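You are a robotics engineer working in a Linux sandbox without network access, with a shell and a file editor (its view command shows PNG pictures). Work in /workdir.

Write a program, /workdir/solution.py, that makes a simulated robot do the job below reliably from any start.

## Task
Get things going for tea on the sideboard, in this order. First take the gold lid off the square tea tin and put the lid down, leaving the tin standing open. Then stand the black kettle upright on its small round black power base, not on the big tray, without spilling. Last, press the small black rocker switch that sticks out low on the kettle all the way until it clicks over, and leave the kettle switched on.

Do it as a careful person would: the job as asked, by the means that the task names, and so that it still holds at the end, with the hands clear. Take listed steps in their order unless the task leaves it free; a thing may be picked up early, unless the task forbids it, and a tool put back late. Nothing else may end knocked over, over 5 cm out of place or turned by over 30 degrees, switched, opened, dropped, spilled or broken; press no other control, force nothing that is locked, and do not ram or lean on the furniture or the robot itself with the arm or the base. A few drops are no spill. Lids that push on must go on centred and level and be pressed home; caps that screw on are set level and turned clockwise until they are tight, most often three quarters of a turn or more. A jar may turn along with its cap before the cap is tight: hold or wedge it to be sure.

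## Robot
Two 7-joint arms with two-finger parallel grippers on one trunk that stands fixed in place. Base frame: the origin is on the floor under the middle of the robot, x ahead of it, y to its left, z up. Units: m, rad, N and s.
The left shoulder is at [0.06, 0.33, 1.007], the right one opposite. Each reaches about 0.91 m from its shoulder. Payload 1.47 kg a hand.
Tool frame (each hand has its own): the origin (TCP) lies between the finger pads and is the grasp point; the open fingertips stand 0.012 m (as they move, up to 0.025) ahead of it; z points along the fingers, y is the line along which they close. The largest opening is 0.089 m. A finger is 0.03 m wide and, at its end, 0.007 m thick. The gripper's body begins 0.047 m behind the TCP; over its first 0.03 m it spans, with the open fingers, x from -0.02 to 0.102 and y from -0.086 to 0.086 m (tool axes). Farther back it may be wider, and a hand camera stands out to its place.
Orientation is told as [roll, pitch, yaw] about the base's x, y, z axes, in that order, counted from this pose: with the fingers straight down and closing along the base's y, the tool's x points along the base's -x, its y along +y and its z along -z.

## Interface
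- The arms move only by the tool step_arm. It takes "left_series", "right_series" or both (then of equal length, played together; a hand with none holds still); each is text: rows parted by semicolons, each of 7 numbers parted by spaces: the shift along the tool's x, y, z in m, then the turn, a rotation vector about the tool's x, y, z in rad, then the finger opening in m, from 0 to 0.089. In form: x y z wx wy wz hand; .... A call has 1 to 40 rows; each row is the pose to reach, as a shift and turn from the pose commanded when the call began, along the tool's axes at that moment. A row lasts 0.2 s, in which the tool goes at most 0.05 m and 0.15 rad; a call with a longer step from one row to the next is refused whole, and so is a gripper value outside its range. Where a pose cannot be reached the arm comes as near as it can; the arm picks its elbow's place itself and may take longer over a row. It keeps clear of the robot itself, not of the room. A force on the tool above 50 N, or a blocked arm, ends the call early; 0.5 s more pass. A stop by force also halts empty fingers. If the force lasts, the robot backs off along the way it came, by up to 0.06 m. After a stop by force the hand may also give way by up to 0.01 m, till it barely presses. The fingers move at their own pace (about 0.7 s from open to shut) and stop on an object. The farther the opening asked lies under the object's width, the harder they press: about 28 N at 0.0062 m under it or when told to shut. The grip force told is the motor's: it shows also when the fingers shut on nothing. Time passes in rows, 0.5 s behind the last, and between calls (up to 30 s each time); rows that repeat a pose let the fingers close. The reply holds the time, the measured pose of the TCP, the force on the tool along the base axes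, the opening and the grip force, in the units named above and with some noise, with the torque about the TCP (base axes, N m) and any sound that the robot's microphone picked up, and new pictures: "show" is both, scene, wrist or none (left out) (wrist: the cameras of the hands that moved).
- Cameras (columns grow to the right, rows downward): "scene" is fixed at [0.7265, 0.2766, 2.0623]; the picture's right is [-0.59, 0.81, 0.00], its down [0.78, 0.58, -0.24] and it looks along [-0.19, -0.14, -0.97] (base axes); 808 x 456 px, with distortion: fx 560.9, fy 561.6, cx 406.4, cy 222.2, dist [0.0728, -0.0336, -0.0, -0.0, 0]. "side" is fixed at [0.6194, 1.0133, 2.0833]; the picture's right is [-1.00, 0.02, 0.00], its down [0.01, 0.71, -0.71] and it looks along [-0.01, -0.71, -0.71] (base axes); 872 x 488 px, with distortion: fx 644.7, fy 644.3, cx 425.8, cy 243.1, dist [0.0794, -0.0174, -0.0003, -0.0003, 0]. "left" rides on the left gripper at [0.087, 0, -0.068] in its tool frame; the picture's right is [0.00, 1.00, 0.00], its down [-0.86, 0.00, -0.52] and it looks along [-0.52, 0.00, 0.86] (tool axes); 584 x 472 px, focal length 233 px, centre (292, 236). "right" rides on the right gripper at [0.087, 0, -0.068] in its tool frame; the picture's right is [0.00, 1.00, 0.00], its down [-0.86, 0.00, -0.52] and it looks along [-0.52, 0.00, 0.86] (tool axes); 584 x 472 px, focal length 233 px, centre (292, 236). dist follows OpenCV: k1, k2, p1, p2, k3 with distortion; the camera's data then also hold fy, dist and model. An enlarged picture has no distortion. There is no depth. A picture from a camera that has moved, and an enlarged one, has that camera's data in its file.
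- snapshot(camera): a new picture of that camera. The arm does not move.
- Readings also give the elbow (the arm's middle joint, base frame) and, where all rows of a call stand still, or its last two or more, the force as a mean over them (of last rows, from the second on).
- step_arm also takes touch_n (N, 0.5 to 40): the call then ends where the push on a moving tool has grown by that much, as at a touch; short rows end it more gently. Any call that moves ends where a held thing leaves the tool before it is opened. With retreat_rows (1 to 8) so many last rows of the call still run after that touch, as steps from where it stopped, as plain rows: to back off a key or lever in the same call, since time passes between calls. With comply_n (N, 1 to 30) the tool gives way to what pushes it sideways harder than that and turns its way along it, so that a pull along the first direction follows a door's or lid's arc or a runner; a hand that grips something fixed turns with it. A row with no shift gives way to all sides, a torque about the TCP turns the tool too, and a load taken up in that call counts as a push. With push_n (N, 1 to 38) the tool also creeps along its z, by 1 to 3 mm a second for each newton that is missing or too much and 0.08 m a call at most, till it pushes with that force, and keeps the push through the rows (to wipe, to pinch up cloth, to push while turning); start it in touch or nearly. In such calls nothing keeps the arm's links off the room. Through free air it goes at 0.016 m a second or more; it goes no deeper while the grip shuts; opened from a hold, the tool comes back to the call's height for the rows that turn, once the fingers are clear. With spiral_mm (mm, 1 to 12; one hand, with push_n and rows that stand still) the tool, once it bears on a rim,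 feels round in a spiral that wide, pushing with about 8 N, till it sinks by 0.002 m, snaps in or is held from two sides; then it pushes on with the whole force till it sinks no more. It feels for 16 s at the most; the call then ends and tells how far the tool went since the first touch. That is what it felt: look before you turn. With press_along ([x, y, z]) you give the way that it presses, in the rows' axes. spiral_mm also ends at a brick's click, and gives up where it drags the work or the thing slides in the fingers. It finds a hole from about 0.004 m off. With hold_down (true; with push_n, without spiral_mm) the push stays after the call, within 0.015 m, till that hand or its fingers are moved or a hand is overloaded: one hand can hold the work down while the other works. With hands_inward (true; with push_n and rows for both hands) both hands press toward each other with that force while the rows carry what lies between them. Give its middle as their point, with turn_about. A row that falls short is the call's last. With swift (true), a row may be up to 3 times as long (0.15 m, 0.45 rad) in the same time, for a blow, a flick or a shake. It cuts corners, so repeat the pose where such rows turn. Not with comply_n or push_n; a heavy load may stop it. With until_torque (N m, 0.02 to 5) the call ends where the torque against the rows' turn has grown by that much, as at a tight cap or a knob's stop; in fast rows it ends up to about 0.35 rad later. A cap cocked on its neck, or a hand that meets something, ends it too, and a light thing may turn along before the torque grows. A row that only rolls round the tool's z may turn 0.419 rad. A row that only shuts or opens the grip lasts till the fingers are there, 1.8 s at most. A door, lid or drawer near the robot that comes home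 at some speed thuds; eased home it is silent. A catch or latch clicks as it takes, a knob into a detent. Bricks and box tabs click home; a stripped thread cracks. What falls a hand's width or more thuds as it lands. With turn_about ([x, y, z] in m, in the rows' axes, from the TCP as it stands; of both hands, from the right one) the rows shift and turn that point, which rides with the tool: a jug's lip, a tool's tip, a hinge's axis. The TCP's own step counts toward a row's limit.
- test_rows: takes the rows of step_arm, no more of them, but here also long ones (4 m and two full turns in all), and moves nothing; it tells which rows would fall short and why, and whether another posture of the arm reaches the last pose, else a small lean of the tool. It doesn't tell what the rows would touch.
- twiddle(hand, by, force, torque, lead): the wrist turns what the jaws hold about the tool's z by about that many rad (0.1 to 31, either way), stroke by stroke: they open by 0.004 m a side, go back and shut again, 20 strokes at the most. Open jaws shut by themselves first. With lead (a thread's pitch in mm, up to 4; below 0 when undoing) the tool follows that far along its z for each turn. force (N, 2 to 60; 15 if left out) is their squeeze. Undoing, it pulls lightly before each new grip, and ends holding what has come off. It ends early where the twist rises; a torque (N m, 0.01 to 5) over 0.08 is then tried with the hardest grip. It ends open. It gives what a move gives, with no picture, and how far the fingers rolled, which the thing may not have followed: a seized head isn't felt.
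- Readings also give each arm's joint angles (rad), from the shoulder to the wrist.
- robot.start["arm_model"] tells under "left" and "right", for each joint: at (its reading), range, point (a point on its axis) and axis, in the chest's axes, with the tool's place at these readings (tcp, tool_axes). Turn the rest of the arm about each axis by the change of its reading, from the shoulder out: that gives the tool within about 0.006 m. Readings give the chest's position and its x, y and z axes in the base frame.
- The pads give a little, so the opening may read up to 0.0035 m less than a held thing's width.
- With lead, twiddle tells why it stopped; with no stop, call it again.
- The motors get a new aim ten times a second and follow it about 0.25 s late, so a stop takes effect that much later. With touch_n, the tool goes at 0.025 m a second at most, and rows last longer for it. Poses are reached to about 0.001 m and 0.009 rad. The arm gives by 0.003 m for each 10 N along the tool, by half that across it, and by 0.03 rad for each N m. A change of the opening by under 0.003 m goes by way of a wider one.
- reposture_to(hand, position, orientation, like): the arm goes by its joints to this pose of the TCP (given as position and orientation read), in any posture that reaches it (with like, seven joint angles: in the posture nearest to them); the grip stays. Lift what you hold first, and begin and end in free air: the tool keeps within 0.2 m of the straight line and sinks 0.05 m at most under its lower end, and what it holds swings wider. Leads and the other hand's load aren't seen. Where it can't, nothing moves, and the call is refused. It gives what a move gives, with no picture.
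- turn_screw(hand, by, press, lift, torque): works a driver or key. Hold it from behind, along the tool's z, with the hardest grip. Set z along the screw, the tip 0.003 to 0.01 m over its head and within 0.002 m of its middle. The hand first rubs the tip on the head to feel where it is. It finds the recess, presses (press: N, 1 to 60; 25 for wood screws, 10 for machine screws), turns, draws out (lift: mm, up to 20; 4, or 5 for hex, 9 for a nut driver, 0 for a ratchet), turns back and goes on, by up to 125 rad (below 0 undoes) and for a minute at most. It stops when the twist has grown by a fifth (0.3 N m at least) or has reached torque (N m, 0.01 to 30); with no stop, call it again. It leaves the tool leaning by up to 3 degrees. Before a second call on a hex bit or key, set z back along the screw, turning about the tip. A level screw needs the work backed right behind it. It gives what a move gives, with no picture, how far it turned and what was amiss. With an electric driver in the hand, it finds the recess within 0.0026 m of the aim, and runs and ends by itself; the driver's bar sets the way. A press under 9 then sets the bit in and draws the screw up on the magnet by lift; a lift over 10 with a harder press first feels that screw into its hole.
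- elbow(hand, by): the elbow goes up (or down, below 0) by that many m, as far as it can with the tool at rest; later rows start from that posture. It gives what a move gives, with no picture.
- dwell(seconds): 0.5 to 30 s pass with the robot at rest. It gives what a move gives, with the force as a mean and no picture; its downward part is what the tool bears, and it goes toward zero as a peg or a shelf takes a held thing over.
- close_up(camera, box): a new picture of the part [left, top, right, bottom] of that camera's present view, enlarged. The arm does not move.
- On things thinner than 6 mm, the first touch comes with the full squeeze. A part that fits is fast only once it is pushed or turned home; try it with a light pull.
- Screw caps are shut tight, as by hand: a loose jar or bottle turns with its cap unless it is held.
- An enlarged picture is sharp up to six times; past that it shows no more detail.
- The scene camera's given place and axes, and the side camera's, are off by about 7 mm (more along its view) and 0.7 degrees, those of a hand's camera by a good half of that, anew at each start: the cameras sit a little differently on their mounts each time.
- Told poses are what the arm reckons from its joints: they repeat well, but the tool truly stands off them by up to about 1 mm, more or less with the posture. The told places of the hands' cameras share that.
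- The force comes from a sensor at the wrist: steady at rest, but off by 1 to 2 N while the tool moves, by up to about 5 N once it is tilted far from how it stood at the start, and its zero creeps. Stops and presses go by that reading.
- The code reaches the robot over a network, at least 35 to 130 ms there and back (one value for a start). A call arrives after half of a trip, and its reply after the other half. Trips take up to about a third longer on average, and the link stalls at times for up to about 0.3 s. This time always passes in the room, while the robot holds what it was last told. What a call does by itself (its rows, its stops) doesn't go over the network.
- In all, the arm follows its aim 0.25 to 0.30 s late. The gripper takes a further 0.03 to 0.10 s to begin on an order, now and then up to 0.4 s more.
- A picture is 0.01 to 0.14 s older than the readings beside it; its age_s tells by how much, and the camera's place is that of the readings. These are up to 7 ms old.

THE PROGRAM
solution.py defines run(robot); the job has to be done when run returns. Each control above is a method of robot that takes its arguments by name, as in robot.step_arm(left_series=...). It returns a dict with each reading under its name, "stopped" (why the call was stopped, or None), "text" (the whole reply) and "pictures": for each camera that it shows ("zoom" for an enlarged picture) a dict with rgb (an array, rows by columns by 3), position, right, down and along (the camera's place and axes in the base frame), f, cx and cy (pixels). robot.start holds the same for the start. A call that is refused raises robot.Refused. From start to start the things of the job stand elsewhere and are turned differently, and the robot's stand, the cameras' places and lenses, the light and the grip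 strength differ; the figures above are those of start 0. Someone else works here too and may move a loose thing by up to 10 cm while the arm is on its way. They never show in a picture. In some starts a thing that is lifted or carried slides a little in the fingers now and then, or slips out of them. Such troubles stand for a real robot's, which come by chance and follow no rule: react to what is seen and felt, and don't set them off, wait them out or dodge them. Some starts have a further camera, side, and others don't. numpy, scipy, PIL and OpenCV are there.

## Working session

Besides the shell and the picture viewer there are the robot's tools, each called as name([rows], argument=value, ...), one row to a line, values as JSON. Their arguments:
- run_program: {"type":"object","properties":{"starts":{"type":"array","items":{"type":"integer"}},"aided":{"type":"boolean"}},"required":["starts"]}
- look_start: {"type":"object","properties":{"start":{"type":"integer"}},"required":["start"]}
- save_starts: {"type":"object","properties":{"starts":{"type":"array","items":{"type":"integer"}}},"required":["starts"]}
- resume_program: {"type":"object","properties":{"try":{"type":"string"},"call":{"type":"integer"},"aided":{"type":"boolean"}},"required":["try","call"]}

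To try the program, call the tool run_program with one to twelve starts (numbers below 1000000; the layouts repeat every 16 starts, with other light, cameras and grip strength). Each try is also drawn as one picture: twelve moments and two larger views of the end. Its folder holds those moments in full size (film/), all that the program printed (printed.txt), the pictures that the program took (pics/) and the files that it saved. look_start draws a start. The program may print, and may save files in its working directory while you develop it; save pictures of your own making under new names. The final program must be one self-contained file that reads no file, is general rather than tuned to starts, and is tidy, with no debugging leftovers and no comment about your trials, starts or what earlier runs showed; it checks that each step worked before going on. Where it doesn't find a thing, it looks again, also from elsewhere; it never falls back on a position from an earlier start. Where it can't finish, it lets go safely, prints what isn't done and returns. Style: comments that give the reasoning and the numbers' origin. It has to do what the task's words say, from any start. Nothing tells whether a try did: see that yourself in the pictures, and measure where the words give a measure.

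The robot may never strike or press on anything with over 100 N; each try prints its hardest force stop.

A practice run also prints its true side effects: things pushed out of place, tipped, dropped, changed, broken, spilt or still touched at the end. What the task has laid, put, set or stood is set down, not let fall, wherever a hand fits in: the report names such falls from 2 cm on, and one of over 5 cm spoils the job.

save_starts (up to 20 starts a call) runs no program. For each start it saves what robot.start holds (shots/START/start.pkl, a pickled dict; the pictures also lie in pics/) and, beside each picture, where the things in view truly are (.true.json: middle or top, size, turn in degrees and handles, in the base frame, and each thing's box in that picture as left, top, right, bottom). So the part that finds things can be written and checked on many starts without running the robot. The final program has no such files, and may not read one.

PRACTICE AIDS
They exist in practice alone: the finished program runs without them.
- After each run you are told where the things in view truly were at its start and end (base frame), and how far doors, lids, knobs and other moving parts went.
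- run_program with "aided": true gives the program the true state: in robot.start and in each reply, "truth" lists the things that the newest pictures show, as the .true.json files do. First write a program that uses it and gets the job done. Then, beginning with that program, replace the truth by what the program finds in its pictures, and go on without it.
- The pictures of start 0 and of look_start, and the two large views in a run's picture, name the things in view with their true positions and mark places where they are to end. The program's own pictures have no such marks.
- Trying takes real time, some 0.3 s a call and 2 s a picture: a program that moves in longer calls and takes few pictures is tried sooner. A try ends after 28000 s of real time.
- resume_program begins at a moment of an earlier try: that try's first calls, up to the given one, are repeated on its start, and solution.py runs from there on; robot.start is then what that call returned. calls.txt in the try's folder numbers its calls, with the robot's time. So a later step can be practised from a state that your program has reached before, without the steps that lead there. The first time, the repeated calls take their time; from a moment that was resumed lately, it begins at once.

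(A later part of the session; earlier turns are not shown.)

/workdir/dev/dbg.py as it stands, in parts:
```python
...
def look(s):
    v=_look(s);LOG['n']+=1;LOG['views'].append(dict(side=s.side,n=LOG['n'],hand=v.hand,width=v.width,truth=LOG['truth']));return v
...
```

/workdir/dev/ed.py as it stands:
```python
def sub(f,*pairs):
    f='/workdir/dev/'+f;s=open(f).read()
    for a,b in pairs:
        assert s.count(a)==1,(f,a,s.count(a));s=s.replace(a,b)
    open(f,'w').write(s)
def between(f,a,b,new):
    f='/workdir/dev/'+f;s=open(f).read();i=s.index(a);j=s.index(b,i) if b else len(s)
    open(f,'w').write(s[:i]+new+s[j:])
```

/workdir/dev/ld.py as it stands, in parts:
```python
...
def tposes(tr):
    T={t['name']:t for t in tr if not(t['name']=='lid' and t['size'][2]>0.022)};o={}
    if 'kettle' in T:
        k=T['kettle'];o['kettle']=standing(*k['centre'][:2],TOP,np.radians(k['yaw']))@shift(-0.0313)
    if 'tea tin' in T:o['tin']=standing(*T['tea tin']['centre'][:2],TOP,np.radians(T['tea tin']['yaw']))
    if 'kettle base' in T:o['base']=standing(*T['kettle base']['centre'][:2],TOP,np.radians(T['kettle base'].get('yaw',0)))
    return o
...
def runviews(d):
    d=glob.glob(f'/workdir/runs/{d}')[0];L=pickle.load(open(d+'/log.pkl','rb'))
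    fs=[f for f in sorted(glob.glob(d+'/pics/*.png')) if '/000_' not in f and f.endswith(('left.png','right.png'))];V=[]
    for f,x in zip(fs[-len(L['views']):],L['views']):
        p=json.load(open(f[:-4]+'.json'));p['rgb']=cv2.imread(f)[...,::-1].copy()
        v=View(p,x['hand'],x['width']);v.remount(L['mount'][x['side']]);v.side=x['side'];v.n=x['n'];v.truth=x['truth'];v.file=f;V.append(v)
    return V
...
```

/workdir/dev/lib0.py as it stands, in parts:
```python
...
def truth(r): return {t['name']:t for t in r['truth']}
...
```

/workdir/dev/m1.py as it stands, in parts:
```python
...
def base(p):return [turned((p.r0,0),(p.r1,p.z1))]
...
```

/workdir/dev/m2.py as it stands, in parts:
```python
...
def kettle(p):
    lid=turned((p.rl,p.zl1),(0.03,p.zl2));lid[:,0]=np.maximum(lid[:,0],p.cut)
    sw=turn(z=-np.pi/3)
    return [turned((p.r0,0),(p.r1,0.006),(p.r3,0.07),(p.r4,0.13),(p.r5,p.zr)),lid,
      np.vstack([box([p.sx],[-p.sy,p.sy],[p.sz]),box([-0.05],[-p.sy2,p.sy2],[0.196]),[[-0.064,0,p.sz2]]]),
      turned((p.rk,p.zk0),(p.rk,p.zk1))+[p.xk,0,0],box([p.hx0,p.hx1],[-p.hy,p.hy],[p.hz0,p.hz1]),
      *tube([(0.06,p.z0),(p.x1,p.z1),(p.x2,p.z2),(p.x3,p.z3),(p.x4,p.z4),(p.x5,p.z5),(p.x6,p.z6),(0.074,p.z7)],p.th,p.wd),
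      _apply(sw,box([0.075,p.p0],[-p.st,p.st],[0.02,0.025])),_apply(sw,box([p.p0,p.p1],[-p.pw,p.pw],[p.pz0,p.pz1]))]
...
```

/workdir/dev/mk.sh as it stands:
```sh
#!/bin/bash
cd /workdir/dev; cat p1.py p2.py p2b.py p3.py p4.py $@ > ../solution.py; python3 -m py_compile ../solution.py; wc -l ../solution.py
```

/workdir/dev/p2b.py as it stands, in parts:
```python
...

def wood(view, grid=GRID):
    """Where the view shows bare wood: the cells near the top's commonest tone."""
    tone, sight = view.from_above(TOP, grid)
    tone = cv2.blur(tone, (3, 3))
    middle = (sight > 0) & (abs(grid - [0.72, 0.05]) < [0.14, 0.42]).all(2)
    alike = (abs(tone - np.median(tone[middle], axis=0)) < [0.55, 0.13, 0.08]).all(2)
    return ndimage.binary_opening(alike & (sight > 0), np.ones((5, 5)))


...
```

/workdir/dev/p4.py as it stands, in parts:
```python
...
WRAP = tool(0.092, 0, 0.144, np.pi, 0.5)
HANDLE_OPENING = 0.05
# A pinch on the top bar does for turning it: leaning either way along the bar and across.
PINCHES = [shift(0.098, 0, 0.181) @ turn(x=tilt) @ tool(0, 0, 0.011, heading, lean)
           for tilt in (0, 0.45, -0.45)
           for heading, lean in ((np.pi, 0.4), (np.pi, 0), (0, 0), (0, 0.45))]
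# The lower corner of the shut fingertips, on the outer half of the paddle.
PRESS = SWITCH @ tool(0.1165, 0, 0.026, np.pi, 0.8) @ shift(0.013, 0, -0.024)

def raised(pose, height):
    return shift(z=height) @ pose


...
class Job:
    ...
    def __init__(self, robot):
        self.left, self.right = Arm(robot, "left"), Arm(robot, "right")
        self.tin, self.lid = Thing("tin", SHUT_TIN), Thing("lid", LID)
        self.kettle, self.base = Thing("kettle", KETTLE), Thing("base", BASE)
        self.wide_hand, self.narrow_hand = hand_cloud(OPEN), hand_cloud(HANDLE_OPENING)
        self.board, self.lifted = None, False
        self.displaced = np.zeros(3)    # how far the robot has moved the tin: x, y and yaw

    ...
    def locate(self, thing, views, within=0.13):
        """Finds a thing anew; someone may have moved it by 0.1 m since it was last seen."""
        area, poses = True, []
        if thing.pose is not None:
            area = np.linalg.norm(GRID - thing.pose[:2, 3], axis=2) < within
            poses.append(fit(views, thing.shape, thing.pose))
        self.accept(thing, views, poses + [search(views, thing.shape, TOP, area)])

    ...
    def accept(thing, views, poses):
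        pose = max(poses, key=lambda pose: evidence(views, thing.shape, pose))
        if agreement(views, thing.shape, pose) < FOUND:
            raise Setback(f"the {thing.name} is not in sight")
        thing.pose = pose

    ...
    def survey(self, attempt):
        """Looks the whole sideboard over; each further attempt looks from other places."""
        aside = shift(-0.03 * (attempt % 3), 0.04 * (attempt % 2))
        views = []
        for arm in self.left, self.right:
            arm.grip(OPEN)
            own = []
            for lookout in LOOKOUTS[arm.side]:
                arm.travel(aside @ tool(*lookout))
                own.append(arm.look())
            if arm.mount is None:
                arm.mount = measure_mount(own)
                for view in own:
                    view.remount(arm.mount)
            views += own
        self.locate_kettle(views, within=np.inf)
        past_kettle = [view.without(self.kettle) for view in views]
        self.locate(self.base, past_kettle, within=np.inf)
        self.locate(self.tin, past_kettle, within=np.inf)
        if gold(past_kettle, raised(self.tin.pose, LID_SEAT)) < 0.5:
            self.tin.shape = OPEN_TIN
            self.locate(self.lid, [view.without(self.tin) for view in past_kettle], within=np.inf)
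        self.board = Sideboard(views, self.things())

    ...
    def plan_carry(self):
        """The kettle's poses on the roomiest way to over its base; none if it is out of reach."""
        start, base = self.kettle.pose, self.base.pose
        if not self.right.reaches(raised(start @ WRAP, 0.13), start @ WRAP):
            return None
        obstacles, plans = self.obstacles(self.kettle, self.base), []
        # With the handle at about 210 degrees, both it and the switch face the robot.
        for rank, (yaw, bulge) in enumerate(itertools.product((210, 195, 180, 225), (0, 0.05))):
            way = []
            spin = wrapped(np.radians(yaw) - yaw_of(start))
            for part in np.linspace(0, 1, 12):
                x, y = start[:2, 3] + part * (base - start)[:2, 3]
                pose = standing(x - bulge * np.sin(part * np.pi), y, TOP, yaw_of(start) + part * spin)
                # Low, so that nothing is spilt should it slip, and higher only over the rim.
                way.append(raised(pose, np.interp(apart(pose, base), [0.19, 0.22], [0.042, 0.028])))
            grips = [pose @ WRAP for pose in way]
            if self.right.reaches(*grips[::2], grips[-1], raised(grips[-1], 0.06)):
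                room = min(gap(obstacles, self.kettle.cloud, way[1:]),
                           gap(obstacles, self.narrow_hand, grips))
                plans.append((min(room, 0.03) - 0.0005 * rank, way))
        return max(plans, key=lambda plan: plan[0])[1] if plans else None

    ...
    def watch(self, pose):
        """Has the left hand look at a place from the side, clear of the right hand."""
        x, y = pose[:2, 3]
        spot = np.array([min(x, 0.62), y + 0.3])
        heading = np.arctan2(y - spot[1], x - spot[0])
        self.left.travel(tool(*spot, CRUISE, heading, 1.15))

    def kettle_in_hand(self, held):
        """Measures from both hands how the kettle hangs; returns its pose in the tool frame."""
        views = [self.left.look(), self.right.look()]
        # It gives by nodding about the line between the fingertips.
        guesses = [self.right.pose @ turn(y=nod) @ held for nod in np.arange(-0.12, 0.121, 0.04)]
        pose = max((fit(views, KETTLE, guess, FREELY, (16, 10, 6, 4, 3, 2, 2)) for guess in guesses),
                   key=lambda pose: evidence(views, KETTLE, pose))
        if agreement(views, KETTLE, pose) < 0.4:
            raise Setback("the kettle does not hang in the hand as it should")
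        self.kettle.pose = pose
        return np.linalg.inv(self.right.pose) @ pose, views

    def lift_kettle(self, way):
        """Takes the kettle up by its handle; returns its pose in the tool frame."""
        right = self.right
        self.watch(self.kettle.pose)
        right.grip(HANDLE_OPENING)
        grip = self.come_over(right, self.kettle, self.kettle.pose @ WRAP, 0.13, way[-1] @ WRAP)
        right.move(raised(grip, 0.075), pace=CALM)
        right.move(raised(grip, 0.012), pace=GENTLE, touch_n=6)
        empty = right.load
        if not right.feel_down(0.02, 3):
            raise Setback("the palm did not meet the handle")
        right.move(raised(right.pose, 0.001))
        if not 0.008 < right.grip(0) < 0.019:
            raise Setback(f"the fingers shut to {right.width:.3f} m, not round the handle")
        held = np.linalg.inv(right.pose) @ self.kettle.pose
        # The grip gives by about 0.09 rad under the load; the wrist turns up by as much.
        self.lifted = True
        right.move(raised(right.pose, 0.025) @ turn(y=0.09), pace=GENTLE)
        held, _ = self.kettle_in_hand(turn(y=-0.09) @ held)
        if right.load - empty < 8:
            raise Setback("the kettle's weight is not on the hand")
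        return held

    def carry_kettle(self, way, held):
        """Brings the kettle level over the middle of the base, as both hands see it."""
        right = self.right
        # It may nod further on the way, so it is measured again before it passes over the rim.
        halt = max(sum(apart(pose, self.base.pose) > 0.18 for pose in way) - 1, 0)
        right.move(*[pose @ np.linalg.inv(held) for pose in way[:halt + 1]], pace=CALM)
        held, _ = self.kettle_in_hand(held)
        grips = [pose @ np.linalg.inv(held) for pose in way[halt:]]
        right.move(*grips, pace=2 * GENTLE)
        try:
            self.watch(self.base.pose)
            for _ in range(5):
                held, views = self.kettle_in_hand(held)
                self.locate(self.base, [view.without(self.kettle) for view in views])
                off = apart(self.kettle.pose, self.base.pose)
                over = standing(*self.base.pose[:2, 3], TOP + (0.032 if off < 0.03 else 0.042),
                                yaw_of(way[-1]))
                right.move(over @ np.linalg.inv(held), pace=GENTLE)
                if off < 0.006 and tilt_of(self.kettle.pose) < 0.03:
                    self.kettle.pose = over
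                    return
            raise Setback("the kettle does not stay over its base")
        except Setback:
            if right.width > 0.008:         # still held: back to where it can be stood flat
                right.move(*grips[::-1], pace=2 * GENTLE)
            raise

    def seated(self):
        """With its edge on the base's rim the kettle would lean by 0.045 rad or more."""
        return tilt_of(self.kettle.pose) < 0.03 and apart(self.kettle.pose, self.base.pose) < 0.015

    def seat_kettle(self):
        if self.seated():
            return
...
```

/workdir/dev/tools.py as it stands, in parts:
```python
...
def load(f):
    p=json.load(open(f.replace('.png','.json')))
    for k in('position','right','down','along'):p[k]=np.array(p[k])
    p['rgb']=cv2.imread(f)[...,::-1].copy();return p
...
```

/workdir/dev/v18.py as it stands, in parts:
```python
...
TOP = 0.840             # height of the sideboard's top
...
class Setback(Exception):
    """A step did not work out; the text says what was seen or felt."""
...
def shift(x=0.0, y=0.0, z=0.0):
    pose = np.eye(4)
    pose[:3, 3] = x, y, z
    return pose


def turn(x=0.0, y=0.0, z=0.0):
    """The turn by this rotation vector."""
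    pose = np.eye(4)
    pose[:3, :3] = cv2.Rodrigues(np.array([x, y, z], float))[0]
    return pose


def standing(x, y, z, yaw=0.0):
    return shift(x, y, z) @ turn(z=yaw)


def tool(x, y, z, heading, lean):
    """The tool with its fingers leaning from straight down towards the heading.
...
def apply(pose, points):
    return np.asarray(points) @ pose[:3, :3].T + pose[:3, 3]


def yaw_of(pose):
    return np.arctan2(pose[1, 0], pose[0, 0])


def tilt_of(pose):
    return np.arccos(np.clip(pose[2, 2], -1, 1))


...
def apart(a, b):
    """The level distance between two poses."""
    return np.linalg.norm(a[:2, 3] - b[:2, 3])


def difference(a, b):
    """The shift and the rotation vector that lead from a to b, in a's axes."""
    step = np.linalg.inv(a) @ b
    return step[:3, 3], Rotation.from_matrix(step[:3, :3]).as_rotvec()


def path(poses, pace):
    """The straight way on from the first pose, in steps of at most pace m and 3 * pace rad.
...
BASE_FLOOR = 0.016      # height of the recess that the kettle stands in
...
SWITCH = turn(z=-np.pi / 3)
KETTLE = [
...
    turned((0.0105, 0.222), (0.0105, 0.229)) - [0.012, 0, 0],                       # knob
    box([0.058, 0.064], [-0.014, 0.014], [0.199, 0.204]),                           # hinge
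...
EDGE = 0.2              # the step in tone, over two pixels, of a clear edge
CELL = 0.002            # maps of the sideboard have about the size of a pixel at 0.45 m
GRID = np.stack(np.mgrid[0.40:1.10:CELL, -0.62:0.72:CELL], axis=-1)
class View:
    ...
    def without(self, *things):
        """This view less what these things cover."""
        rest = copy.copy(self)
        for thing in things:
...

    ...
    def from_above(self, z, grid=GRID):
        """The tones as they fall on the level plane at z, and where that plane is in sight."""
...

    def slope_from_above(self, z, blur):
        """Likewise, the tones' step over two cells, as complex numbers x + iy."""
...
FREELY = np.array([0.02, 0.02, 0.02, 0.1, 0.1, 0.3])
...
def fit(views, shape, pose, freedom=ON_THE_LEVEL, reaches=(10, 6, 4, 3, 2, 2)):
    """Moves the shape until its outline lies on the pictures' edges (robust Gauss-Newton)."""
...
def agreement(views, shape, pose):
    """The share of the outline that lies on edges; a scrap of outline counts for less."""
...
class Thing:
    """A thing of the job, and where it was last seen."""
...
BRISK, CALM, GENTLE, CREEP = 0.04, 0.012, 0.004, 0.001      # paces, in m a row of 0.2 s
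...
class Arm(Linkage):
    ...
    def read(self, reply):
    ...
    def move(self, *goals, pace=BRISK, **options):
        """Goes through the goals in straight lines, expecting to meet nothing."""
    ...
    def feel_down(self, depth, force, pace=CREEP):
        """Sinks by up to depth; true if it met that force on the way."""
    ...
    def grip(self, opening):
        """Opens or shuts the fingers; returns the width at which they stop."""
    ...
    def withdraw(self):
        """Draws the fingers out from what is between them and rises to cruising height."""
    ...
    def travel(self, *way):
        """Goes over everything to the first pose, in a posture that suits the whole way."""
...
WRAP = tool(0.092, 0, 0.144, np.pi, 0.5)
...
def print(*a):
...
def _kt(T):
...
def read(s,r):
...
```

View /workdir/dev/a.jpg

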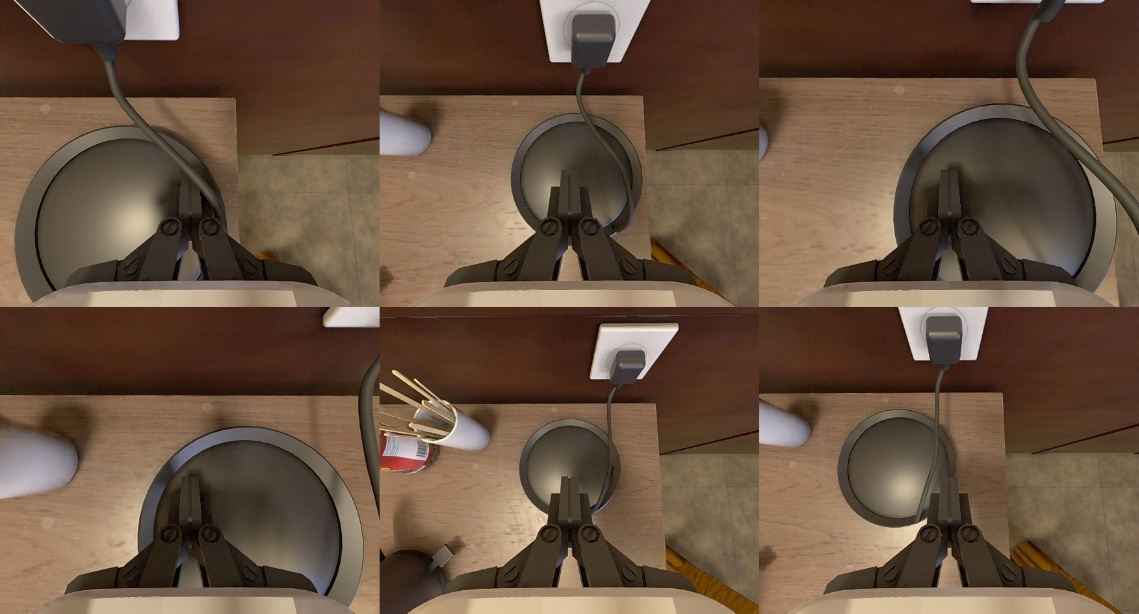

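```bash
cd /workdir/dev; cat > t.py <<'E'
exec(open('/workdir/dev/ld.py').read())
def crossed(v,base):
    slope,sight=v.slope_from_above(TOP+BASE_FLOOR,0.7)
    disc=(np.linalg.norm(GRID-base[:2,3],axis=2)<0.058)&(sight>0)
    if disc.sum()<1500:return np.nan
    d=(slope[disc]**2).sum(1);return abs(np.mean(d/(abs(d)+EDGE**2)))*1000
for d in sorted(glob.glob('/workdir/runs/01[5-8]_*')):
    d=os.path.basename(d);V=runviews(d)[4:8];T={}
    for v in V:T.update(tposes(list(v.truth.values())))
    K=Thing('k',KETTLE);K.pose=T['kettle'];print(d,np.array([crossed(v.without(K),T['base']) for v in V]).round())
E
timeout 500 python3 t.py
```

```text
015_start13 [ 6.  8.  2. 25.]
015_start6 [ 6. 11.  4. 26.]
016_start0 [ 2. 11.  4. 22.]
016_start12 [ 7. 12.  6. 27.]
016_start14 [ 1. 14. 18. 29.]
016_start4 [ 5.  7.  2. 24.]
016_start7 [ 7.  9.  6. 22.]
016_start9 [ 7. 13.  7. 25.]
017_start0 [ 1. 11.  6. 22.]
017_start1 [10. 12. 25. 22.]
017_start15 [ 6. 10.  1. 27.]
017_start2 [ 3. 14. 21. 28.]
017_start3 [ 4.  6. 13. 20.]
017_start5 [ 4. 13. 17. 26.]
017_start8 [ 6. 11.  5. 25.]
017_start9 [ 8. 12.  7. 24.]
018_start10 [ 2.  6. 13. 20.]
018_start11 [38. 52. 27. 15.]
018_start16 [ 7. 10.  6. 23.]
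018_start28 [ 8. 13.  6. 26.]
```

```bash
cd /workdir/dev; cat > t.py <<'E'
exec(open('/workdir/dev/ld.py').read())
def crossed(v,base):
    tone,sight=v.from_above(TOP+BASE_FLOOR)
    disc=(np.linalg.norm(GRID-base[:2,3],axis=2)<0.055)&(sight>0)
    if disc.sum()<1500:return np.nan
    L=tone[...,0];line=cv2.GaussianBlur(L,(0,0),1.0)-cv2.GaussianBlur(L,(0,0),2.0)
    return np.percentile(abs(line[disc]),95)*1000
for d in sorted(glob.glob('/workdir/runs/01[5-8]_*')):
    d=os.path.basename(d);V=runviews(d)[4:8];T={}
    for v in V:T.update(tposes(list(v.truth.values())))
    K=Thing('k',KETTLE);K.pose=T['kettle'];print(d[9:],np.array([crossed(v.without(K),T['base']) for v in V]).round(),end='; ')
E
timeout 500 python3 t.py
```

```text
13 [8. 7. 7. 6.]; 6 [13. 13. 13. 11.]; 0 [22. 21. 19. 20.]; 12 [12. 12. 13. 10.]; 14 [23. 21. 22. 19.]; 4 [11. 12. 11. 11.]; 7 [ 8.  9. 11.  9.]; 9 [ 9.  9. 10.  8.]; 0 [22. 20. 19. 20.]; 1 [22. 19. 22. 17.]; 15 [15. 14. 16. 12.]; 2 [19. 20. 20. 17.]; 3 [ 9. 11.  8.  8.]; 5 [24. 22. 21. 19.]; 8 [11. 11. 12. 10.]; 9 [ 8.  8. 11.  7.]; 10 [11. 11. 10.  9.]; 11 [45. 59. 30. 34.]; 16 [7. 8. 9. 7.]; 28 [11. 13. 13. 11.]; 
```

```bash
cd /workdir/dev; cat > t.py <<'E'
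exec(open('/workdir/dev/ed.py').read())
sub('p2b.py',("def wood(",'''def streak(view, base):
    """The contrast of the clearest thin line, 0.06 m long, across the base's smooth recess."""
    strip = np.dstack([*np.mgrid[-0.03:0.03:CELL, -0.06:0.06:CELL], np.zeros((30, 60))])
    contrasts = []
    for yaw in np.radians(range(0, 180, 5)):
        grid = apply(standing(*base[:3, 3], yaw), strip)[..., :2]
        tone, sight = view.from_above(TOP + BASE_FLOOR, grid)
        ridge = ndimage.gaussian_filter1d(tone[..., 0].mean(0), 1.3, order=2)
        contrasts.append(abs(ridge[5:-5]).max() * sight.all())
    return max(contrasts)


def wood('''))
exec(open('/workdir/dev/ld.py').read())
for d in sorted(glob.glob('/workdir/runs/01[5-8]_*')):
    d=os.path.basename(d);V=runviews(d)[4:8];T={}
    for v in V:T.update(tposes(list(v.truth.values())))
    K=Thing('k',KETTLE);K.pose=T['kettle'];print(d[9:],np.int32(np.array([streak(v.without(K),T['base']) for v in V])*1000),end='; ')
E
timeout 500 python3 t.py
```

```text
13 [4 4 3 3]; 6 [6 5 6 5]; 0 [8 9 8 7]; 12 [5 5 6 5]; 14 [11  7  8  8]; 4 [4 6 5 5]; 7 [3 4 8 3]; 9 [4 4 4 3]; 0 [8 7 7 7]; 1 [ 9  9 10  6]; 15 [6 6 6 6]; 2 [9 8 9 7]; 3 [4 5 4 5]; 5 [8 9 9 8]; 8 [4 5 5 5]; 9 [3 4 5 4]; 10 [4 5 4 6]; 11 [64 92 30 22]; 16 [4 3 4 3]; 28 [4 5 5 4]; 
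```

```bash
cd /workdir/dev; grep -c "def streak" p2b.py; cat > t.py <<'E'
exec(open('/workdir/dev/ld.py').read())
for d in sorted(glob.glob('/workdir/runs/01[5-8]_*')):
    L=pickle.load(open(d+'/log.pkl','rb'));o=[]
    for v in L['views']:
        P=_kt(v['truth'])
        if v['side']=='right' and 0.005<v['width']<0.025 and P is not None:
            H=np.linalg.inv(P)@v['hand'];s=np.degrees(difference(WRAP,H)[1])
            if not o or abs(s-last).max()>1.5:o.append('(%.0f %.0f %.0f|%.0f %.0f %.0f)'%(*H[:3,3]*1000,*s))
            last=s
    if o:print(d[14:],*o)
E
timeout 500 python3 t.py
```

```text
1
015_start13 (90 0 146|-0 2 -0)
015_start6 (90 -0 147|-0 2 0) (90 0 148|-0 7 -0)
016_start12 (89 -0 147|-0 4 0) (90 -1 148|-0 10 -0)
016_start14 (90 0 147|-0 4 0)
016_start4 (89 0 147|-0 3 -0) (90 -0 147|-0 7 0)
016_start7 (90 0 147|-0 3 -0)
017_start0 (89 0 147|0 3 0)
017_start1 (89 1 147|-0 4 -0)
017_start15 (90 -0 147|-0 3 0)
017_start2 (90 -0 147|0 3 0)
017_start3 (90 1 147|-0 3 0)
017_start5 (90 -0 146|-0 4 0)
017_start8 (90 1 148|-1 3 -0) (90 -1 148|0 12 -0)
017_start9 (89 -0 147|0 3 -0)
018_start10 (90 1 147|-0 3 -0) (92 2 148|-3 20 0) (92 1 148|-1 23 -0) (91 1 148|-0 25 -0) (91 0 148|-0 27 0) (91 0 148|-0 30 0)
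018_start11 (90 -0 147|0 3 0) (90 -0 148|-0 7 0) (90 -0 147|0 3 -0)
018_start16 (89 -0 148|0 3 -0)
018_start28 (89 0 148|-0 2 0)
```

```bash
cd /workdir/dev; cat > t.py <<'E'
exec(open('/workdir/dev/ed.py').read())
between('p4.py',"    def kettle_in_hand(","    def lift_kettle(",'''    def clear_cord(self):
        """Takes the cord off the base's recess, where the kettle would stand aslant on it.

        It runs back to the socket, and is swept to the right, away from the kettle.  That
        drags the light base along, so the base is then slid out from under it, to 0.035 m
        left of where it stood: neither ends as much as 0.05 m out of place.
        """
        right = self.right

        def tip(x, y, z):
            return shift(*self.base.pose[:3, 3]) @ tool(x, y, z, 0, 0.7) @ FINGERTIP

        right.withdraw()
        right.grip(0)
        right.travel(tip(-0.03, 0, 0.13), tip(0.045, 0.02, BASE_FLOOR))
        self.locate(self.base, [right.look()])
        goal = shift(y=0.035) @ self.base.pose
        right.move(tip(0.02, 0.04, 0.027), pace=CALM)           # 4 mm over the rim
        self.cord_across = False
        right.move(tip(0.02, -0.085, 0.027), pace=GENTLE, touch_n=8)
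        right.move(tip(0.02, -0.02, 0.027), tip(-0.03, -0.02, 0.13), pace=CALM)
        self.locate(self.base, [right.look()])
        right.move(tip(0.045, 0.03, 0.028), pace=CALM)
        if not right.feel_down(0.02, 4):
            raise Setback("the fingers did not meet the base")
        pressed = raised(right.pose, -0.002)
        right.move(pressed, shift(*(goal - self.base.pose)[:2, 3]) @ pressed, pace=GENTLE)
        right.move(raised(right.pose, 0.12), pace=CALM)
        self.locate(self.base, [right.look()])

    def kettle_in_hand(self, held):
        """Measures from both hands how the kettle hangs; returns its pose in the tool frame."""
        views, poses = [self.right.look(), self.left.look()], []
        # Where it gives in the grip, it nods about the line between the fingertips.
        for nod in sorted(np.arange(-0.45, 0.12, 0.05), key=abs):
            guess = self.right.measured @ turn(y=nod) @ held
            poses.append(fit(views, KETTLE, guess, FREELY, (12, 8, 6, 4, 3, 2, 2)))
            if agreement(views, KETTLE, poses[-1]) > 0.72:
                break
        self.accept(self.kettle, views, poses)
        return np.linalg.inv(self.right.measured) @ self.kettle.pose, views

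''')
between('p4.py',"    def carry_kettle(","    def seated(",'''    def carry_kettle(self, way, held):
        """Brings the kettle level over the middle of the base, as both hands see it.

        It is measured and set right again and again, most often on passing over the rim,
        where a nod would make it shove the base.
        """
        right, passed, leg = self.right, [], []
        try:
            for pose in way:
                leg.append(pose)
                if len(leg) == 4 or apart(pose, self.base.pose) < 0.2:
                    right.move(*[pose @ np.linalg.inv(held) for pose in leg], pace=2 * GENTLE)
                    passed, leg = passed + leg, []
                    held, _ = self.kettle_in_hand(held)
            self.watch(self.base.pose)
            for _ in range(8):
                held, views = self.kettle_in_hand(held)
                self.locate(self.base, [view.without(self.kettle) for view in views])
                off = apart(self.kettle.pose, self.base.pose)
                over = standing(*self.base.pose[:2, 3], TOP + (0.034 if off < 0.03 else OVER_RIM),
                                yaw_of(way[-1]))
                right.move(over @ np.linalg.inv(held), pace=GENTLE)
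                if off < 0.006 and tilt_of(self.kettle.pose) < 0.03:
                    self.kettle.pose = over
                    return
            raise Setback("the kettle does not stay over its base")
        except Setback:
            if right.width > 0.008:         # still held: back to where it can be stood flat
                right.move(*[pose @ np.linalg.inv(held) for pose in passed[::-1]
                             if apart(pose, way[-1]) < 0.22], pace=2 * GENTLE)
            raise

''')
sub('p4.py',("[0.19, 0.22], [0.042, 0.028])","[0.19, 0.22], [OVER_RIM, 0.028])"),
("HANDLE_OPENING = 0.05\n","HANDLE_OPENING = 0.05\nOVER_RIM = 0.045        # the kettle's foot then clears the base's rim even with a nod of 0.15\n"),
('''# The lower corner of the shut fingertips, on the outer half of the paddle.
PRESS = SWITCH @ tool(0.1165, 0, 0.026, np.pi, 0.8) @ shift(0.013, 0, -0.024)''','''FINGERTIP = shift(0.014, 0, -0.024)     # leads from the shut fingers' lower corner to the TCP
PRESS = SWITCH @ tool(0.1165, 0, 0.026, np.pi, 0.8) @ FINGERTIP     # on the paddle's outer half'''),
('''        self.locate(self.tin, past_kettle, within=np.inf)
''','''        if self.board is None:              # the cord has a contrast of 0.09, grain up to 0.011
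            self.cord_across = max(streak(view, self.base.pose) for view in past_kettle[-4:]) > 0.025
        self.locate(self.tin, past_kettle, within=np.inf)
'''),
("self.board, self.lifted = None, False","self.board, self.lifted, self.cord_across = None, False, False"),
('''        right = self.right
        for _ in range(4):
            way = self.plan_carry()''','''        right = self.right
        if self.cord_across:
            self.clear_cord()
        for _ in range(4):
            way = self.plan_carry()'''))
E
python3 t.py; ./mk.sh dbg.py
```

```text
1300 ../solution.py
```

run_program(starts=[11,27,43,10], aided=true)

```text
start 11: the program ran to its end; ended at 301 s after 167 calls; force stops 0; side effects: none; picture: runs/024_start11/film.png
truly, at the start (base frame, m): tea tin middle [0.577, 0.201, 0.896], turned -82.0 degrees; kettle middle [0.646, 0.025, 0.938], turned 14.0 degrees; kettle base middle [0.85, -0.311, 0.851], turned 115.0 degrees; kettle switch middle [0.694, -0.063, 0.862], turned to -0.0 degrees (shut 0.0, open 14.0); kettle lid middle [0.619, 0.018, 1.039], turned to -0.0 degrees (shut 0.0, open 82.0); lid middle [0.577, 0.201, 0.947], turned -82.0 degrees
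truly, at the end (base frame, m): tea tin middle [0.577, 0.2, 0.896], turned -82.0 degrees; kettle middle [0.807, -0.3, 0.954], turned -149.0 degrees; kettle base middle [0.833, -0.286, 0.851], turned 126.0 degrees; kettle switch middle [0.738, -0.229, 0.869], turned to 14.0 degrees (shut 0.0, open 14.0); saucer middle [0.642, 0.44, 0.85], turned 180.0 degrees; kettle lid middle [0.831, -0.286, 1.055], turned to -0.0 degrees (shut 0.0, open 82.0)
truly, parts that move: kettle switch turns from 0 (shut) to 14 (open) degrees: -0 at the start, -0 to 14 on the way, 14 at the end; kettle lid turns from 0 (shut) to 82 (open) degrees: -0 at the start, -0 to -0 on the way, -0 at the end; top sideboard drawer slides from 0 (shut) to 348 (open) mm: 0 at the start, 0 to 0 on the way, 0 at the end
Done: open the tea tin
Done: stand the kettle on its base
Done: switch the kettle on
END 301.1 167 cpu 21.499490435

start 27: the program ran to its end; ended at 300 s after 166 calls; force stops 0; side effects: none; picture: runs/024_start27/film.png
truly, at the start (base frame, m): tea tin middle [0.577, 0.201, 0.896], turned -82.0 degrees; kettle middle [0.646, 0.025, 0.938], turned 14.0 degrees; kettle base middle [0.85, -0.311, 0.851], turned 115.0 degrees; kettle switch middle [0.694, -0.063, 0.862], turned to -0.0 degrees (shut 0.0, open 14.0); kettle lid middle [0.619, 0.018, 1.039], turned to -0.0 degrees (shut 0.0, open 82.0); lid middle [0.577, 0.201, 0.947], turned -82.0 degrees
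truly, at the end (base frame, m): tea tin middle [0.577, 0.202, 0.896], turned -82.0 degrees; kettle middle [0.805, -0.308, 0.954], turned -150.0 degrees; kettle base middle [0.831, -0.298, 0.851], turned 129.0 degrees; kettle switch middle [0.737, -0.237, 0.869], turned to 14.0 degrees (shut 0.0, open 14.0); saucer middle [0.642, 0.44, 0.85], turned 180.0 degrees; kettle lid middle [0.829, -0.294, 1.055], turned to -0.0 degrees (shut 0.0, open 82.0)
truly, parts that move: kettle switch turns from 0 (shut) to 14 (open) degrees: -0 at the start, -0 to 14 on the way, 14 at the end; kettle lid turns from 0 (shut) to 82 (open) degrees: -0 at the start, -0 to -0 on the way, -0 at the end; top sideboard drawer slides from 0 (shut) to 348 (open) mm: 0 at the start, 0 to 0 on the way, 0 at the end
Done: open the tea tin
Done: stand the kettle on its base
Done: switch the kettle on
END 299.9 166 cpu 21.695202794

start 43: the program ran to its end; ended at 377 s after 214 calls; force stops 0; side effects: none; picture: runs/024_start43/film.png
truly, at the start (base frame, m): tea tin middle [0.577, 0.201, 0.896], turned -82.0 degrees; kettle middle [0.646, 0.025, 0.938], turned 14.0 degrees; kettle base middle [0.85, -0.311, 0.851], turned 115.0 degrees; kettle switch middle [0.694, -0.063, 0.862], turned to -0.0 degrees (shut 0.0, open 14.0); lid middle [0.577, 0.201, 0.947], turned -82.0 degrees; kettle lid middle [0.619, 0.018, 1.039], turned to -0.0 degrees (shut 0.0, open 82.0)
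truly, at the end (base frame, m): tea tin middle [0.577, 0.2, 0.896], turned -82.0 degrees; kettle middle [0.81, -0.296, 0.954], turned -150.0 degrees; kettle base middle [0.834, -0.282, 0.851], turned 124.0 degrees; kettle switch middle [0.742, -0.225, 0.869], turned to 14.0 degrees (shut 0.0, open 14.0); saucer middle [0.642, 0.44, 0.85], turned 180.0 degrees; kettle lid middle [0.834, -0.282, 1.055], turned to -0.0 degrees (shut 0.0, open 82.0)
truly, parts that move: kettle switch turns from 0 (shut) to 14 (open) degrees: -0 at the start, -0 to 14 on the way, 14 at the end; kettle lid turns from 0 (shut) to 82 (open) degrees: -0 at the start, -0 to -0 on the way, -0 at the end; top sideboard drawer slides from 0 (shut) to 348 (open) mm: 0 at the start, 0 to 0 on the way, 0 at the end
Done: open the tea tin
Trying to stand the kettle on its base: the kettle's weight is not on the hand
Done: stand the kettle on its base
Done: switch the kettle on
END 376.6 214 cpu 32.788915621

start 10: the program ran to its end; ended at 213 s after 133 calls; force stops 0; side effects: none; picture: runs/024_start10/film.png
truly, at the start (base frame, m): tea tin middle [0.571, 0.152, 0.896], turned -64.0 degrees; kettle middle [0.639, -0.05, 0.938], turned -180.0 degrees; kettle base middle [0.844, -0.351, 0.851], turned 8.0 degrees; kettle switch middle [0.615, 0.047, 0.862], turned to -0.0 degrees (shut 0.0, open 14.0); lid middle [0.571, 0.152, 0.947], turned -64.0 degrees; kettle lid middle [0.667, -0.051, 1.039], turned to -0.0 degrees (shut 0.0, open 82.0); saucer middle [0.642, 0.39, 0.85], turned -180.0 degrees
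truly, at the end (base frame, m): tea tin middle [0.571, 0.153, 0.896], turned -63.0 degrees; kettle middle [0.817, -0.367, 0.954], turned -150.0 degrees; kettle base middle [0.844, -0.351, 0.851], turned 8.0 degrees; kettle switch middle [0.748, -0.296, 0.869], turned to 14.0 degrees (shut 0.0, open 14.0); saucer middle [0.642, 0.39, 0.85], turned -180.0 degrees; kettle lid middle [0.841, -0.354, 1.055], turned to -0.0 degrees (shut 0.0, open 82.0); sponge middle [0.672, 0.63, 0.86]
truly, parts that move: kettle switch turns from 0 (shut) to 14 (open) degrees: -0 at the start, -0 to 14 on the way, 14 at the end; kettle lid turns from 0 (shut) to 82 (open) degrees: -0 at the start, -0 to -0 on the way, -0 at the end; top sideboard drawer slides from 0 (shut) to 348 (open) mm: 0 at the start, 0 to 0 on the way, 0 at the end
Done: open the tea tin
Done: stand the kettle on its base
Done: switch the kettle on
END 213.2 133 cpu 17.042455598
```

```bash
cd /workdir/dev; wc -l p1.py p2.py p2b.py p3.py p4.py dbg.py; cat p1.py p2.py
```

```text
   94 p1.py
  179 p2.py
  257 p2b.py
  170 p3.py
  546 p4.py
   54 dbg.py
 1300 total
"""Gets tea going: opens the tea tin, stands the kettle on its base, switches it on.

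Things are found by fitting the outlines of their shapes to the pictures of the hand
cameras, whose mounts are measured first.  Every step looks again right before it grips,
and checks its result by sight, by the grip's width and by the force at the wrist.

Poses are 4 x 4 matrices in the base frame; units are m, rad and N.
"""
import copy
import itertools

import cv2
import numpy as np
from scipy import ndimage
from scipy.optimize import least_squares
from scipy.spatial import ConvexHull, cKDTree
from scipy.spatial.transform import Rotation

TOP = 0.840             # height of the sideboard's top
OPEN = 0.089            # the grippers' largest opening


class Setback(Exception):
    """A step did not work out; the text says what was seen or felt."""


# ------------------------------------------------------------------------------ poses

def shift(x=0.0, y=0.0, z=0.0):
    pose = np.eye(4)
    pose[:3, 3] = x, y, z
    return pose


def turn(x=0.0, y=0.0, z=0.0):
    """The turn by this rotation vector."""
    pose = np.eye(4)
    pose[:3, :3] = cv2.Rodrigues(np.array([x, y, z], float))[0]
    return pose


def standing(x, y, z, yaw=0.0):
    return shift(x, y, z) @ turn(z=yaw)


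def tool(x, y, z, heading, lean):
    """The tool with its fingers leaning from straight down towards the heading.

    The camera is on the far, upper side.  That keeps it off the sideboard and the last
    joint in the middle of its range; at a lean of 0.55 it looks straight down.
    """
    return standing(x, y, z, heading) @ turn(y=-lean) @ turn(x=np.pi)


def apply(pose, points):
    return np.asarray(points) @ pose[:3, :3].T + pose[:3, 3]


def yaw_of(pose):
    return np.arctan2(pose[1, 0], pose[0, 0])


def tilt_of(pose):
    return np.arccos(np.clip(pose[2, 2], -1, 1))


def wrapped(angle, period=2 * np.pi):
    return (angle + period / 2) % period - period / 2


def apart(a, b):
    """The level distance between two poses."""
    return np.linalg.norm(a[:2, 3] - b[:2, 3])


def difference(a, b):
    """The shift and the rotation vector that lead from a to b, in a's axes."""
    step = np.linalg.inv(a) @ b
    return step[:3, 3], Rotation.from_matrix(step[:3, :3]).as_rotvec()


def path(poses, pace):
    """The straight way on from the first pose, in steps of at most pace m and 3 * pace rad.

    The factor is that of a row's limits, 0.05 m and 0.15 rad.
    """
    steps = []
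    for a, b in zip(poses, poses[1:]):
        move, spin = difference(a, b)
        count = int(max(np.linalg.norm(move), np.linalg.norm(spin) / 3) / pace) + 1
        steps += [a @ shift(*move * part) @ turn(*spin * part)
                  for part in np.arange(1, count + 1) / count]
    return steps


# ----------------------------------------------------------------------------- shapes
# A shape is a list of convex parts, each given by points on it, with the origin under the
# middle of the thing's foot.  The sizes are measured from pictures of the things.

def ring(radius, z, half=0.0):
    """A level circle; with half, a square of that half width whose corners have the radius."""
    angle = (np.arange(48) + 0.5) * np.pi / 24
    out = np.c_[np.cos(angle), np.sin(angle)]
    return np.c_[radius * out + max(half - radius, 0) * np.sign(out), np.full(48, z)]


def turned(*profile):
    """A body of revolution through these (radius, height) pairs."""
    return np.vstack([ring(radius, z) for radius, z in profile])


def box(xs, ys, zs):
    return np.array(list(itertools.product(xs, ys, zs)), float)


def tube(path, thick, wide):
    """The straight pieces of an oval tube along a path of (x, z) points."""
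    path = np.array(path)
    slope = np.gradient(path, axis=0)
    oval = ring(0.5, 0)[::3] * [thick, wide, 0]
    cuts = [apply(shift(x, 0, z) @ turn(y=np.arctan2(*way)), oval)
            for (x, z), way in zip(path, slope)]
    return [np.vstack(pair) for pair in zip(cuts, cuts[1:])]


def gripper(width):
    """The hand at this opening, in the tool frame: pads, fingers, then links and palm."""
    tip = np.interp(width, [0.024, 0.05, 0.082, OPEN], [0.023, 0.0205, 0.013, 0.0102])
    y = width / 2
    pad = box([-0.0136, 0.0136], [y, y + 0.001], [tip - 0.04, tip])
    finger = np.vstack([box([-0.016, 0.016], [y + 0.001, y + 0.007], [tip]),
                        box([-0.016, 0.016], [y + 0.001, y + 0.0086], [tip - 0.04])])
    link = np.vstack([box([-0.018, 0.018], [y, y + 0.016], [tip - 0.038]),
                      box([-0.018, 0.018], [y + 0.046], [tip - 0.065, tip - 0.085]),
                      box([-0.018, 0.018], [0.012], [-0.07])])
    palm = box([-0.02, 0.026], [-0.053, 0.053], [-0.075, -0.047])
    return [part * [1, side, 1] for part in (pad, finger, link) for side in (1, -1)] + [palm]


LID_SEAT = 0.098        # height of the lid's lower edge when it is on the tin
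LID = [np.vstack([ring(0.0155, 0, 0.0377), ring(0.0155, 0.016, 0.0377)])]
OPEN_TIN = [np.vstack([ring(0.012, 0, 0.0353), ring(0.012, 0.112, 0.0353)])]
SHUT_TIN = OPEN_TIN + [LID[0] + [0, 0, LID_SEAT]]

BASE_FLOOR = 0.016      # height of the recess that the kettle stands in
BASE = [turned((0.089, 0), (0.089, 0.023))]

# The kettle's x axis points to its handle; the switch sticks out 60 degrees clockwise of it.
SWITCH = turn(z=-np.pi / 3)
KETTLE = [
    turned((0.0755, 0), (0.0785, 0.006), (0.073, 0.07), (0.0675, 0.13), (0.059, 0.2)),
    np.maximum(turned((0.0583, 0.201), (0.03, 0.209)), [-0.042, -1, 0]),            # its lid
    turned((0.0105, 0.222), (0.0105, 0.229)) - [0.012, 0, 0],                       # knob
    box([0.058, 0.064], [-0.014, 0.014], [0.199, 0.204]),                           # hinge
    np.vstack([box([-0.079], [-0.005, 0.005], [0.197]),                             # spout
               box([-0.05], [-0.033, 0.033], [0.197]), [-0.064, 0, 0.15]]),
    apply(SWITCH, box([0.075, 0.098], [-0.004, 0.004], [0.020, 0.025])),            # stalk
    apply(SWITCH, box([0.098, 0.125], [-0.012, 0.012], [0.020, 0.025])),            # paddle
    *tube([(0.06, 0.179), (0.099, 0.182), (0.116, 0.173), (0.122, 0.157), (0.126, 0.069),
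           (0.118, 0.052), (0.101, 0.043), (0.074, 0.037)], 0.021, 0.022)]          # handle


# ----------------------------------------------------------------------------- seeing

EDGE = 0.2              # the step in tone, over two pixels, of a clear edge
CELL = 0.002            # maps of the sideboard have about the size of a pixel at 0.45 m
GRID = np.stack(np.mgrid[0.40:1.10:CELL, -0.62:0.72:CELL], axis=-1)


class View:
    """A hand camera's picture, with the pose it was taken from."""

    def __init__(self, picture, hand, width):
        self.hand, self.width, self.rgb = hand, width, picture["rgb"]
        self.told = shift(*picture["position"])
        axes = np.c_[picture["right"], picture["down"], picture["along"]]
        self.told[:3, :3] = Rotation.from_matrix(axes).as_matrix()
        self.focal = picture["f"]
        self.centre = np.array([picture["cx"], picture["cy"]]) - 0.5
        # Brightness, redness and yellowness as logarithms: their steps are the same in any
        # light and colour cast.  Adding 8 levels keeps the grain in black areas small.
        red, green, blue = cv2.split(np.log(cv2.GaussianBlur(np.float32(self.rgb), (0, 0), 0.6) + 8))
        self.tone = cv2.merge([(red + green + blue) / 3, 1.5 * (red - green), green - blue])
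        self.remount(np.eye(4))

    def remount(self, mount):
        """Corrects the camera's pose by how it sits, and marks what the hand leaves in sight."""
        self.pose = self.told @ mount
        self.inverse = np.linalg.inv(self.pose)
        hidden = cv2.dilate(self.cover(gripper(self.width), self.hand), np.ones((9, 9)))
        self.sight = np.pad(1 - hidden[4:-4, 4:-4], 4)

    def without(self, *things):
        """This view less what these things cover."""
        rest = copy.copy(self)
        for thing in things:
            hidden = cv2.dilate(self.cover(thing.shape, thing.pose), np.ones((3, 3)))
            rest.sight = rest.sight & ~hidden
        return rest

    def project(self, points):
        local = apply(self.inverse, points)
        return self.focal * local[..., :2] / np.maximum(local[..., 2:], 0.01) + self.centre

    def cover(self, shape, pose):
        """The pixels that a shape covers."""
        mask = np.zeros(self.rgb.shape[:2], np.uint8)
        for part in shape:
            corners = cv2.convexHull(np.int32(np.round(self.project(apply(pose, part)))))
            cv2.fillConvexPoly(mask, corners, 1)
        return mask

    def outline(self, shape, pose):
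        """Points of the shape on its visible outline, and its normals there in the picture.

        A normal's length is the unit of tolerance: a pixel, or from close by the 1.2 mm to
        which the shapes are true.  The points lie four such units apart.
        """
        points, normals = [], []
        for part in shape:
            pixels = self.project(apply(pose, part))
            depth = apply(self.inverse @ pose, part)[:, 2].min()
            unit = max(1, self.focal * 0.0012 / max(depth, 0.08))
            order = cv2.convexHull(np.float32(pixels), returnPoints=False).ravel()
            order = np.r_[order, order[0]]
            sides = np.diff(pixels[order], axis=0)
            length = np.linalg.norm(sides, axis=1) + 1e-9
            run = np.r_[0, np.cumsum(length)]
            place = np.interp(np.arange(0, run[-1] - 1, 4 * unit), run, np.arange(len(run)))
            side, share = np.int32(place), place[:, None] % 1
            points.append(part[order[side]] * (1 - share) + part[order[side + 1]] * share)
            normals.append(sides[side, ::-1] * [unit, -unit] / length[side, None])
        points, normals = np.vstack(points), np.vstack(normals)
        outside = self.project(apply(pose, points)) + 2 * normals
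        seen = pick(self.sight & ~self.cover(shape, pose), outside) > 0
        return points[seen], normals[seen]

    def edges(self, pixels, normals, reach):
        """Offset and strength of the likeliest edge within reach along each normal."""
        offsets = np.arange(-reach - 2.0, reach + 3)
        across = pixels[:, None] + offsets[:, None] * normals[:, None]
        along = normals[:, None, ::-1] * [1, -1]
        tone = np.mean([pick(self.tone, across + step * along) for step in (-1.5, 0, 1.5)], 0)
        step = np.linalg.norm(tone[:, 2:] - tone[:, :-2], axis=2)
        before, here, after = step[:, :-2], step[:, 1:-1], step[:, 2:]
        peaks = here * (here >= before) * (here > after)
        # Highlights on the things are the strongest edges, so strength counts only up to 0.5.
        merit = np.minimum(peaks, 0.5) * np.exp(-(offsets[2:-2] / reach) ** 2)
        best = np.arange(len(pixels)), merit.argmax(1)
        bend = np.minimum(before[best] + after[best] - 2 * here[best], -1e-6)
        vertex = np.clip((before[best] - after[best]) / bend / 2, -0.5, 0.5)
        return offsets[2:-2][best[1]] + vertex, peaks[best]

    def from_above(self, z, grid=GRID):
        """The tones as they fall on the level plane at z, and where that plane is in sight."""
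        pixels = self.project(np.dstack([grid, np.full(grid.shape[:2], z)]))
        return pick(self.tone, pixels), pick(self.sight, pixels)

    def slope_from_above(self, z, blur):
        """Likewise, the tones' step over two cells, as complex numbers x + iy."""
        tone, sight = self.from_above(z)
        tone, sight = cv2.GaussianBlur(tone, (0, 0), blur), cv2.erode(sight, np.ones((5, 5)))
        slope = (cv2.Sobel(tone, -1, 0, 1) + 1j * cv2.Sobel(tone, -1, 1, 0)) / 4
        return slope * sight[..., None], sight


def pick(image, pixels):
    """The image's values at these (column, row) places; zero outside it."""
    if not pixels.size:
        return np.zeros(pixels.shape[:-1] + image.shape[2:])
    places = np.float32(pixels).reshape(len(pixels), -1, 2)
    values = cv2.remap(image, places, None, cv2.INTER_LINEAR)
    return values.reshape(pixels.shape[:-1] + image.shape[2:])
```

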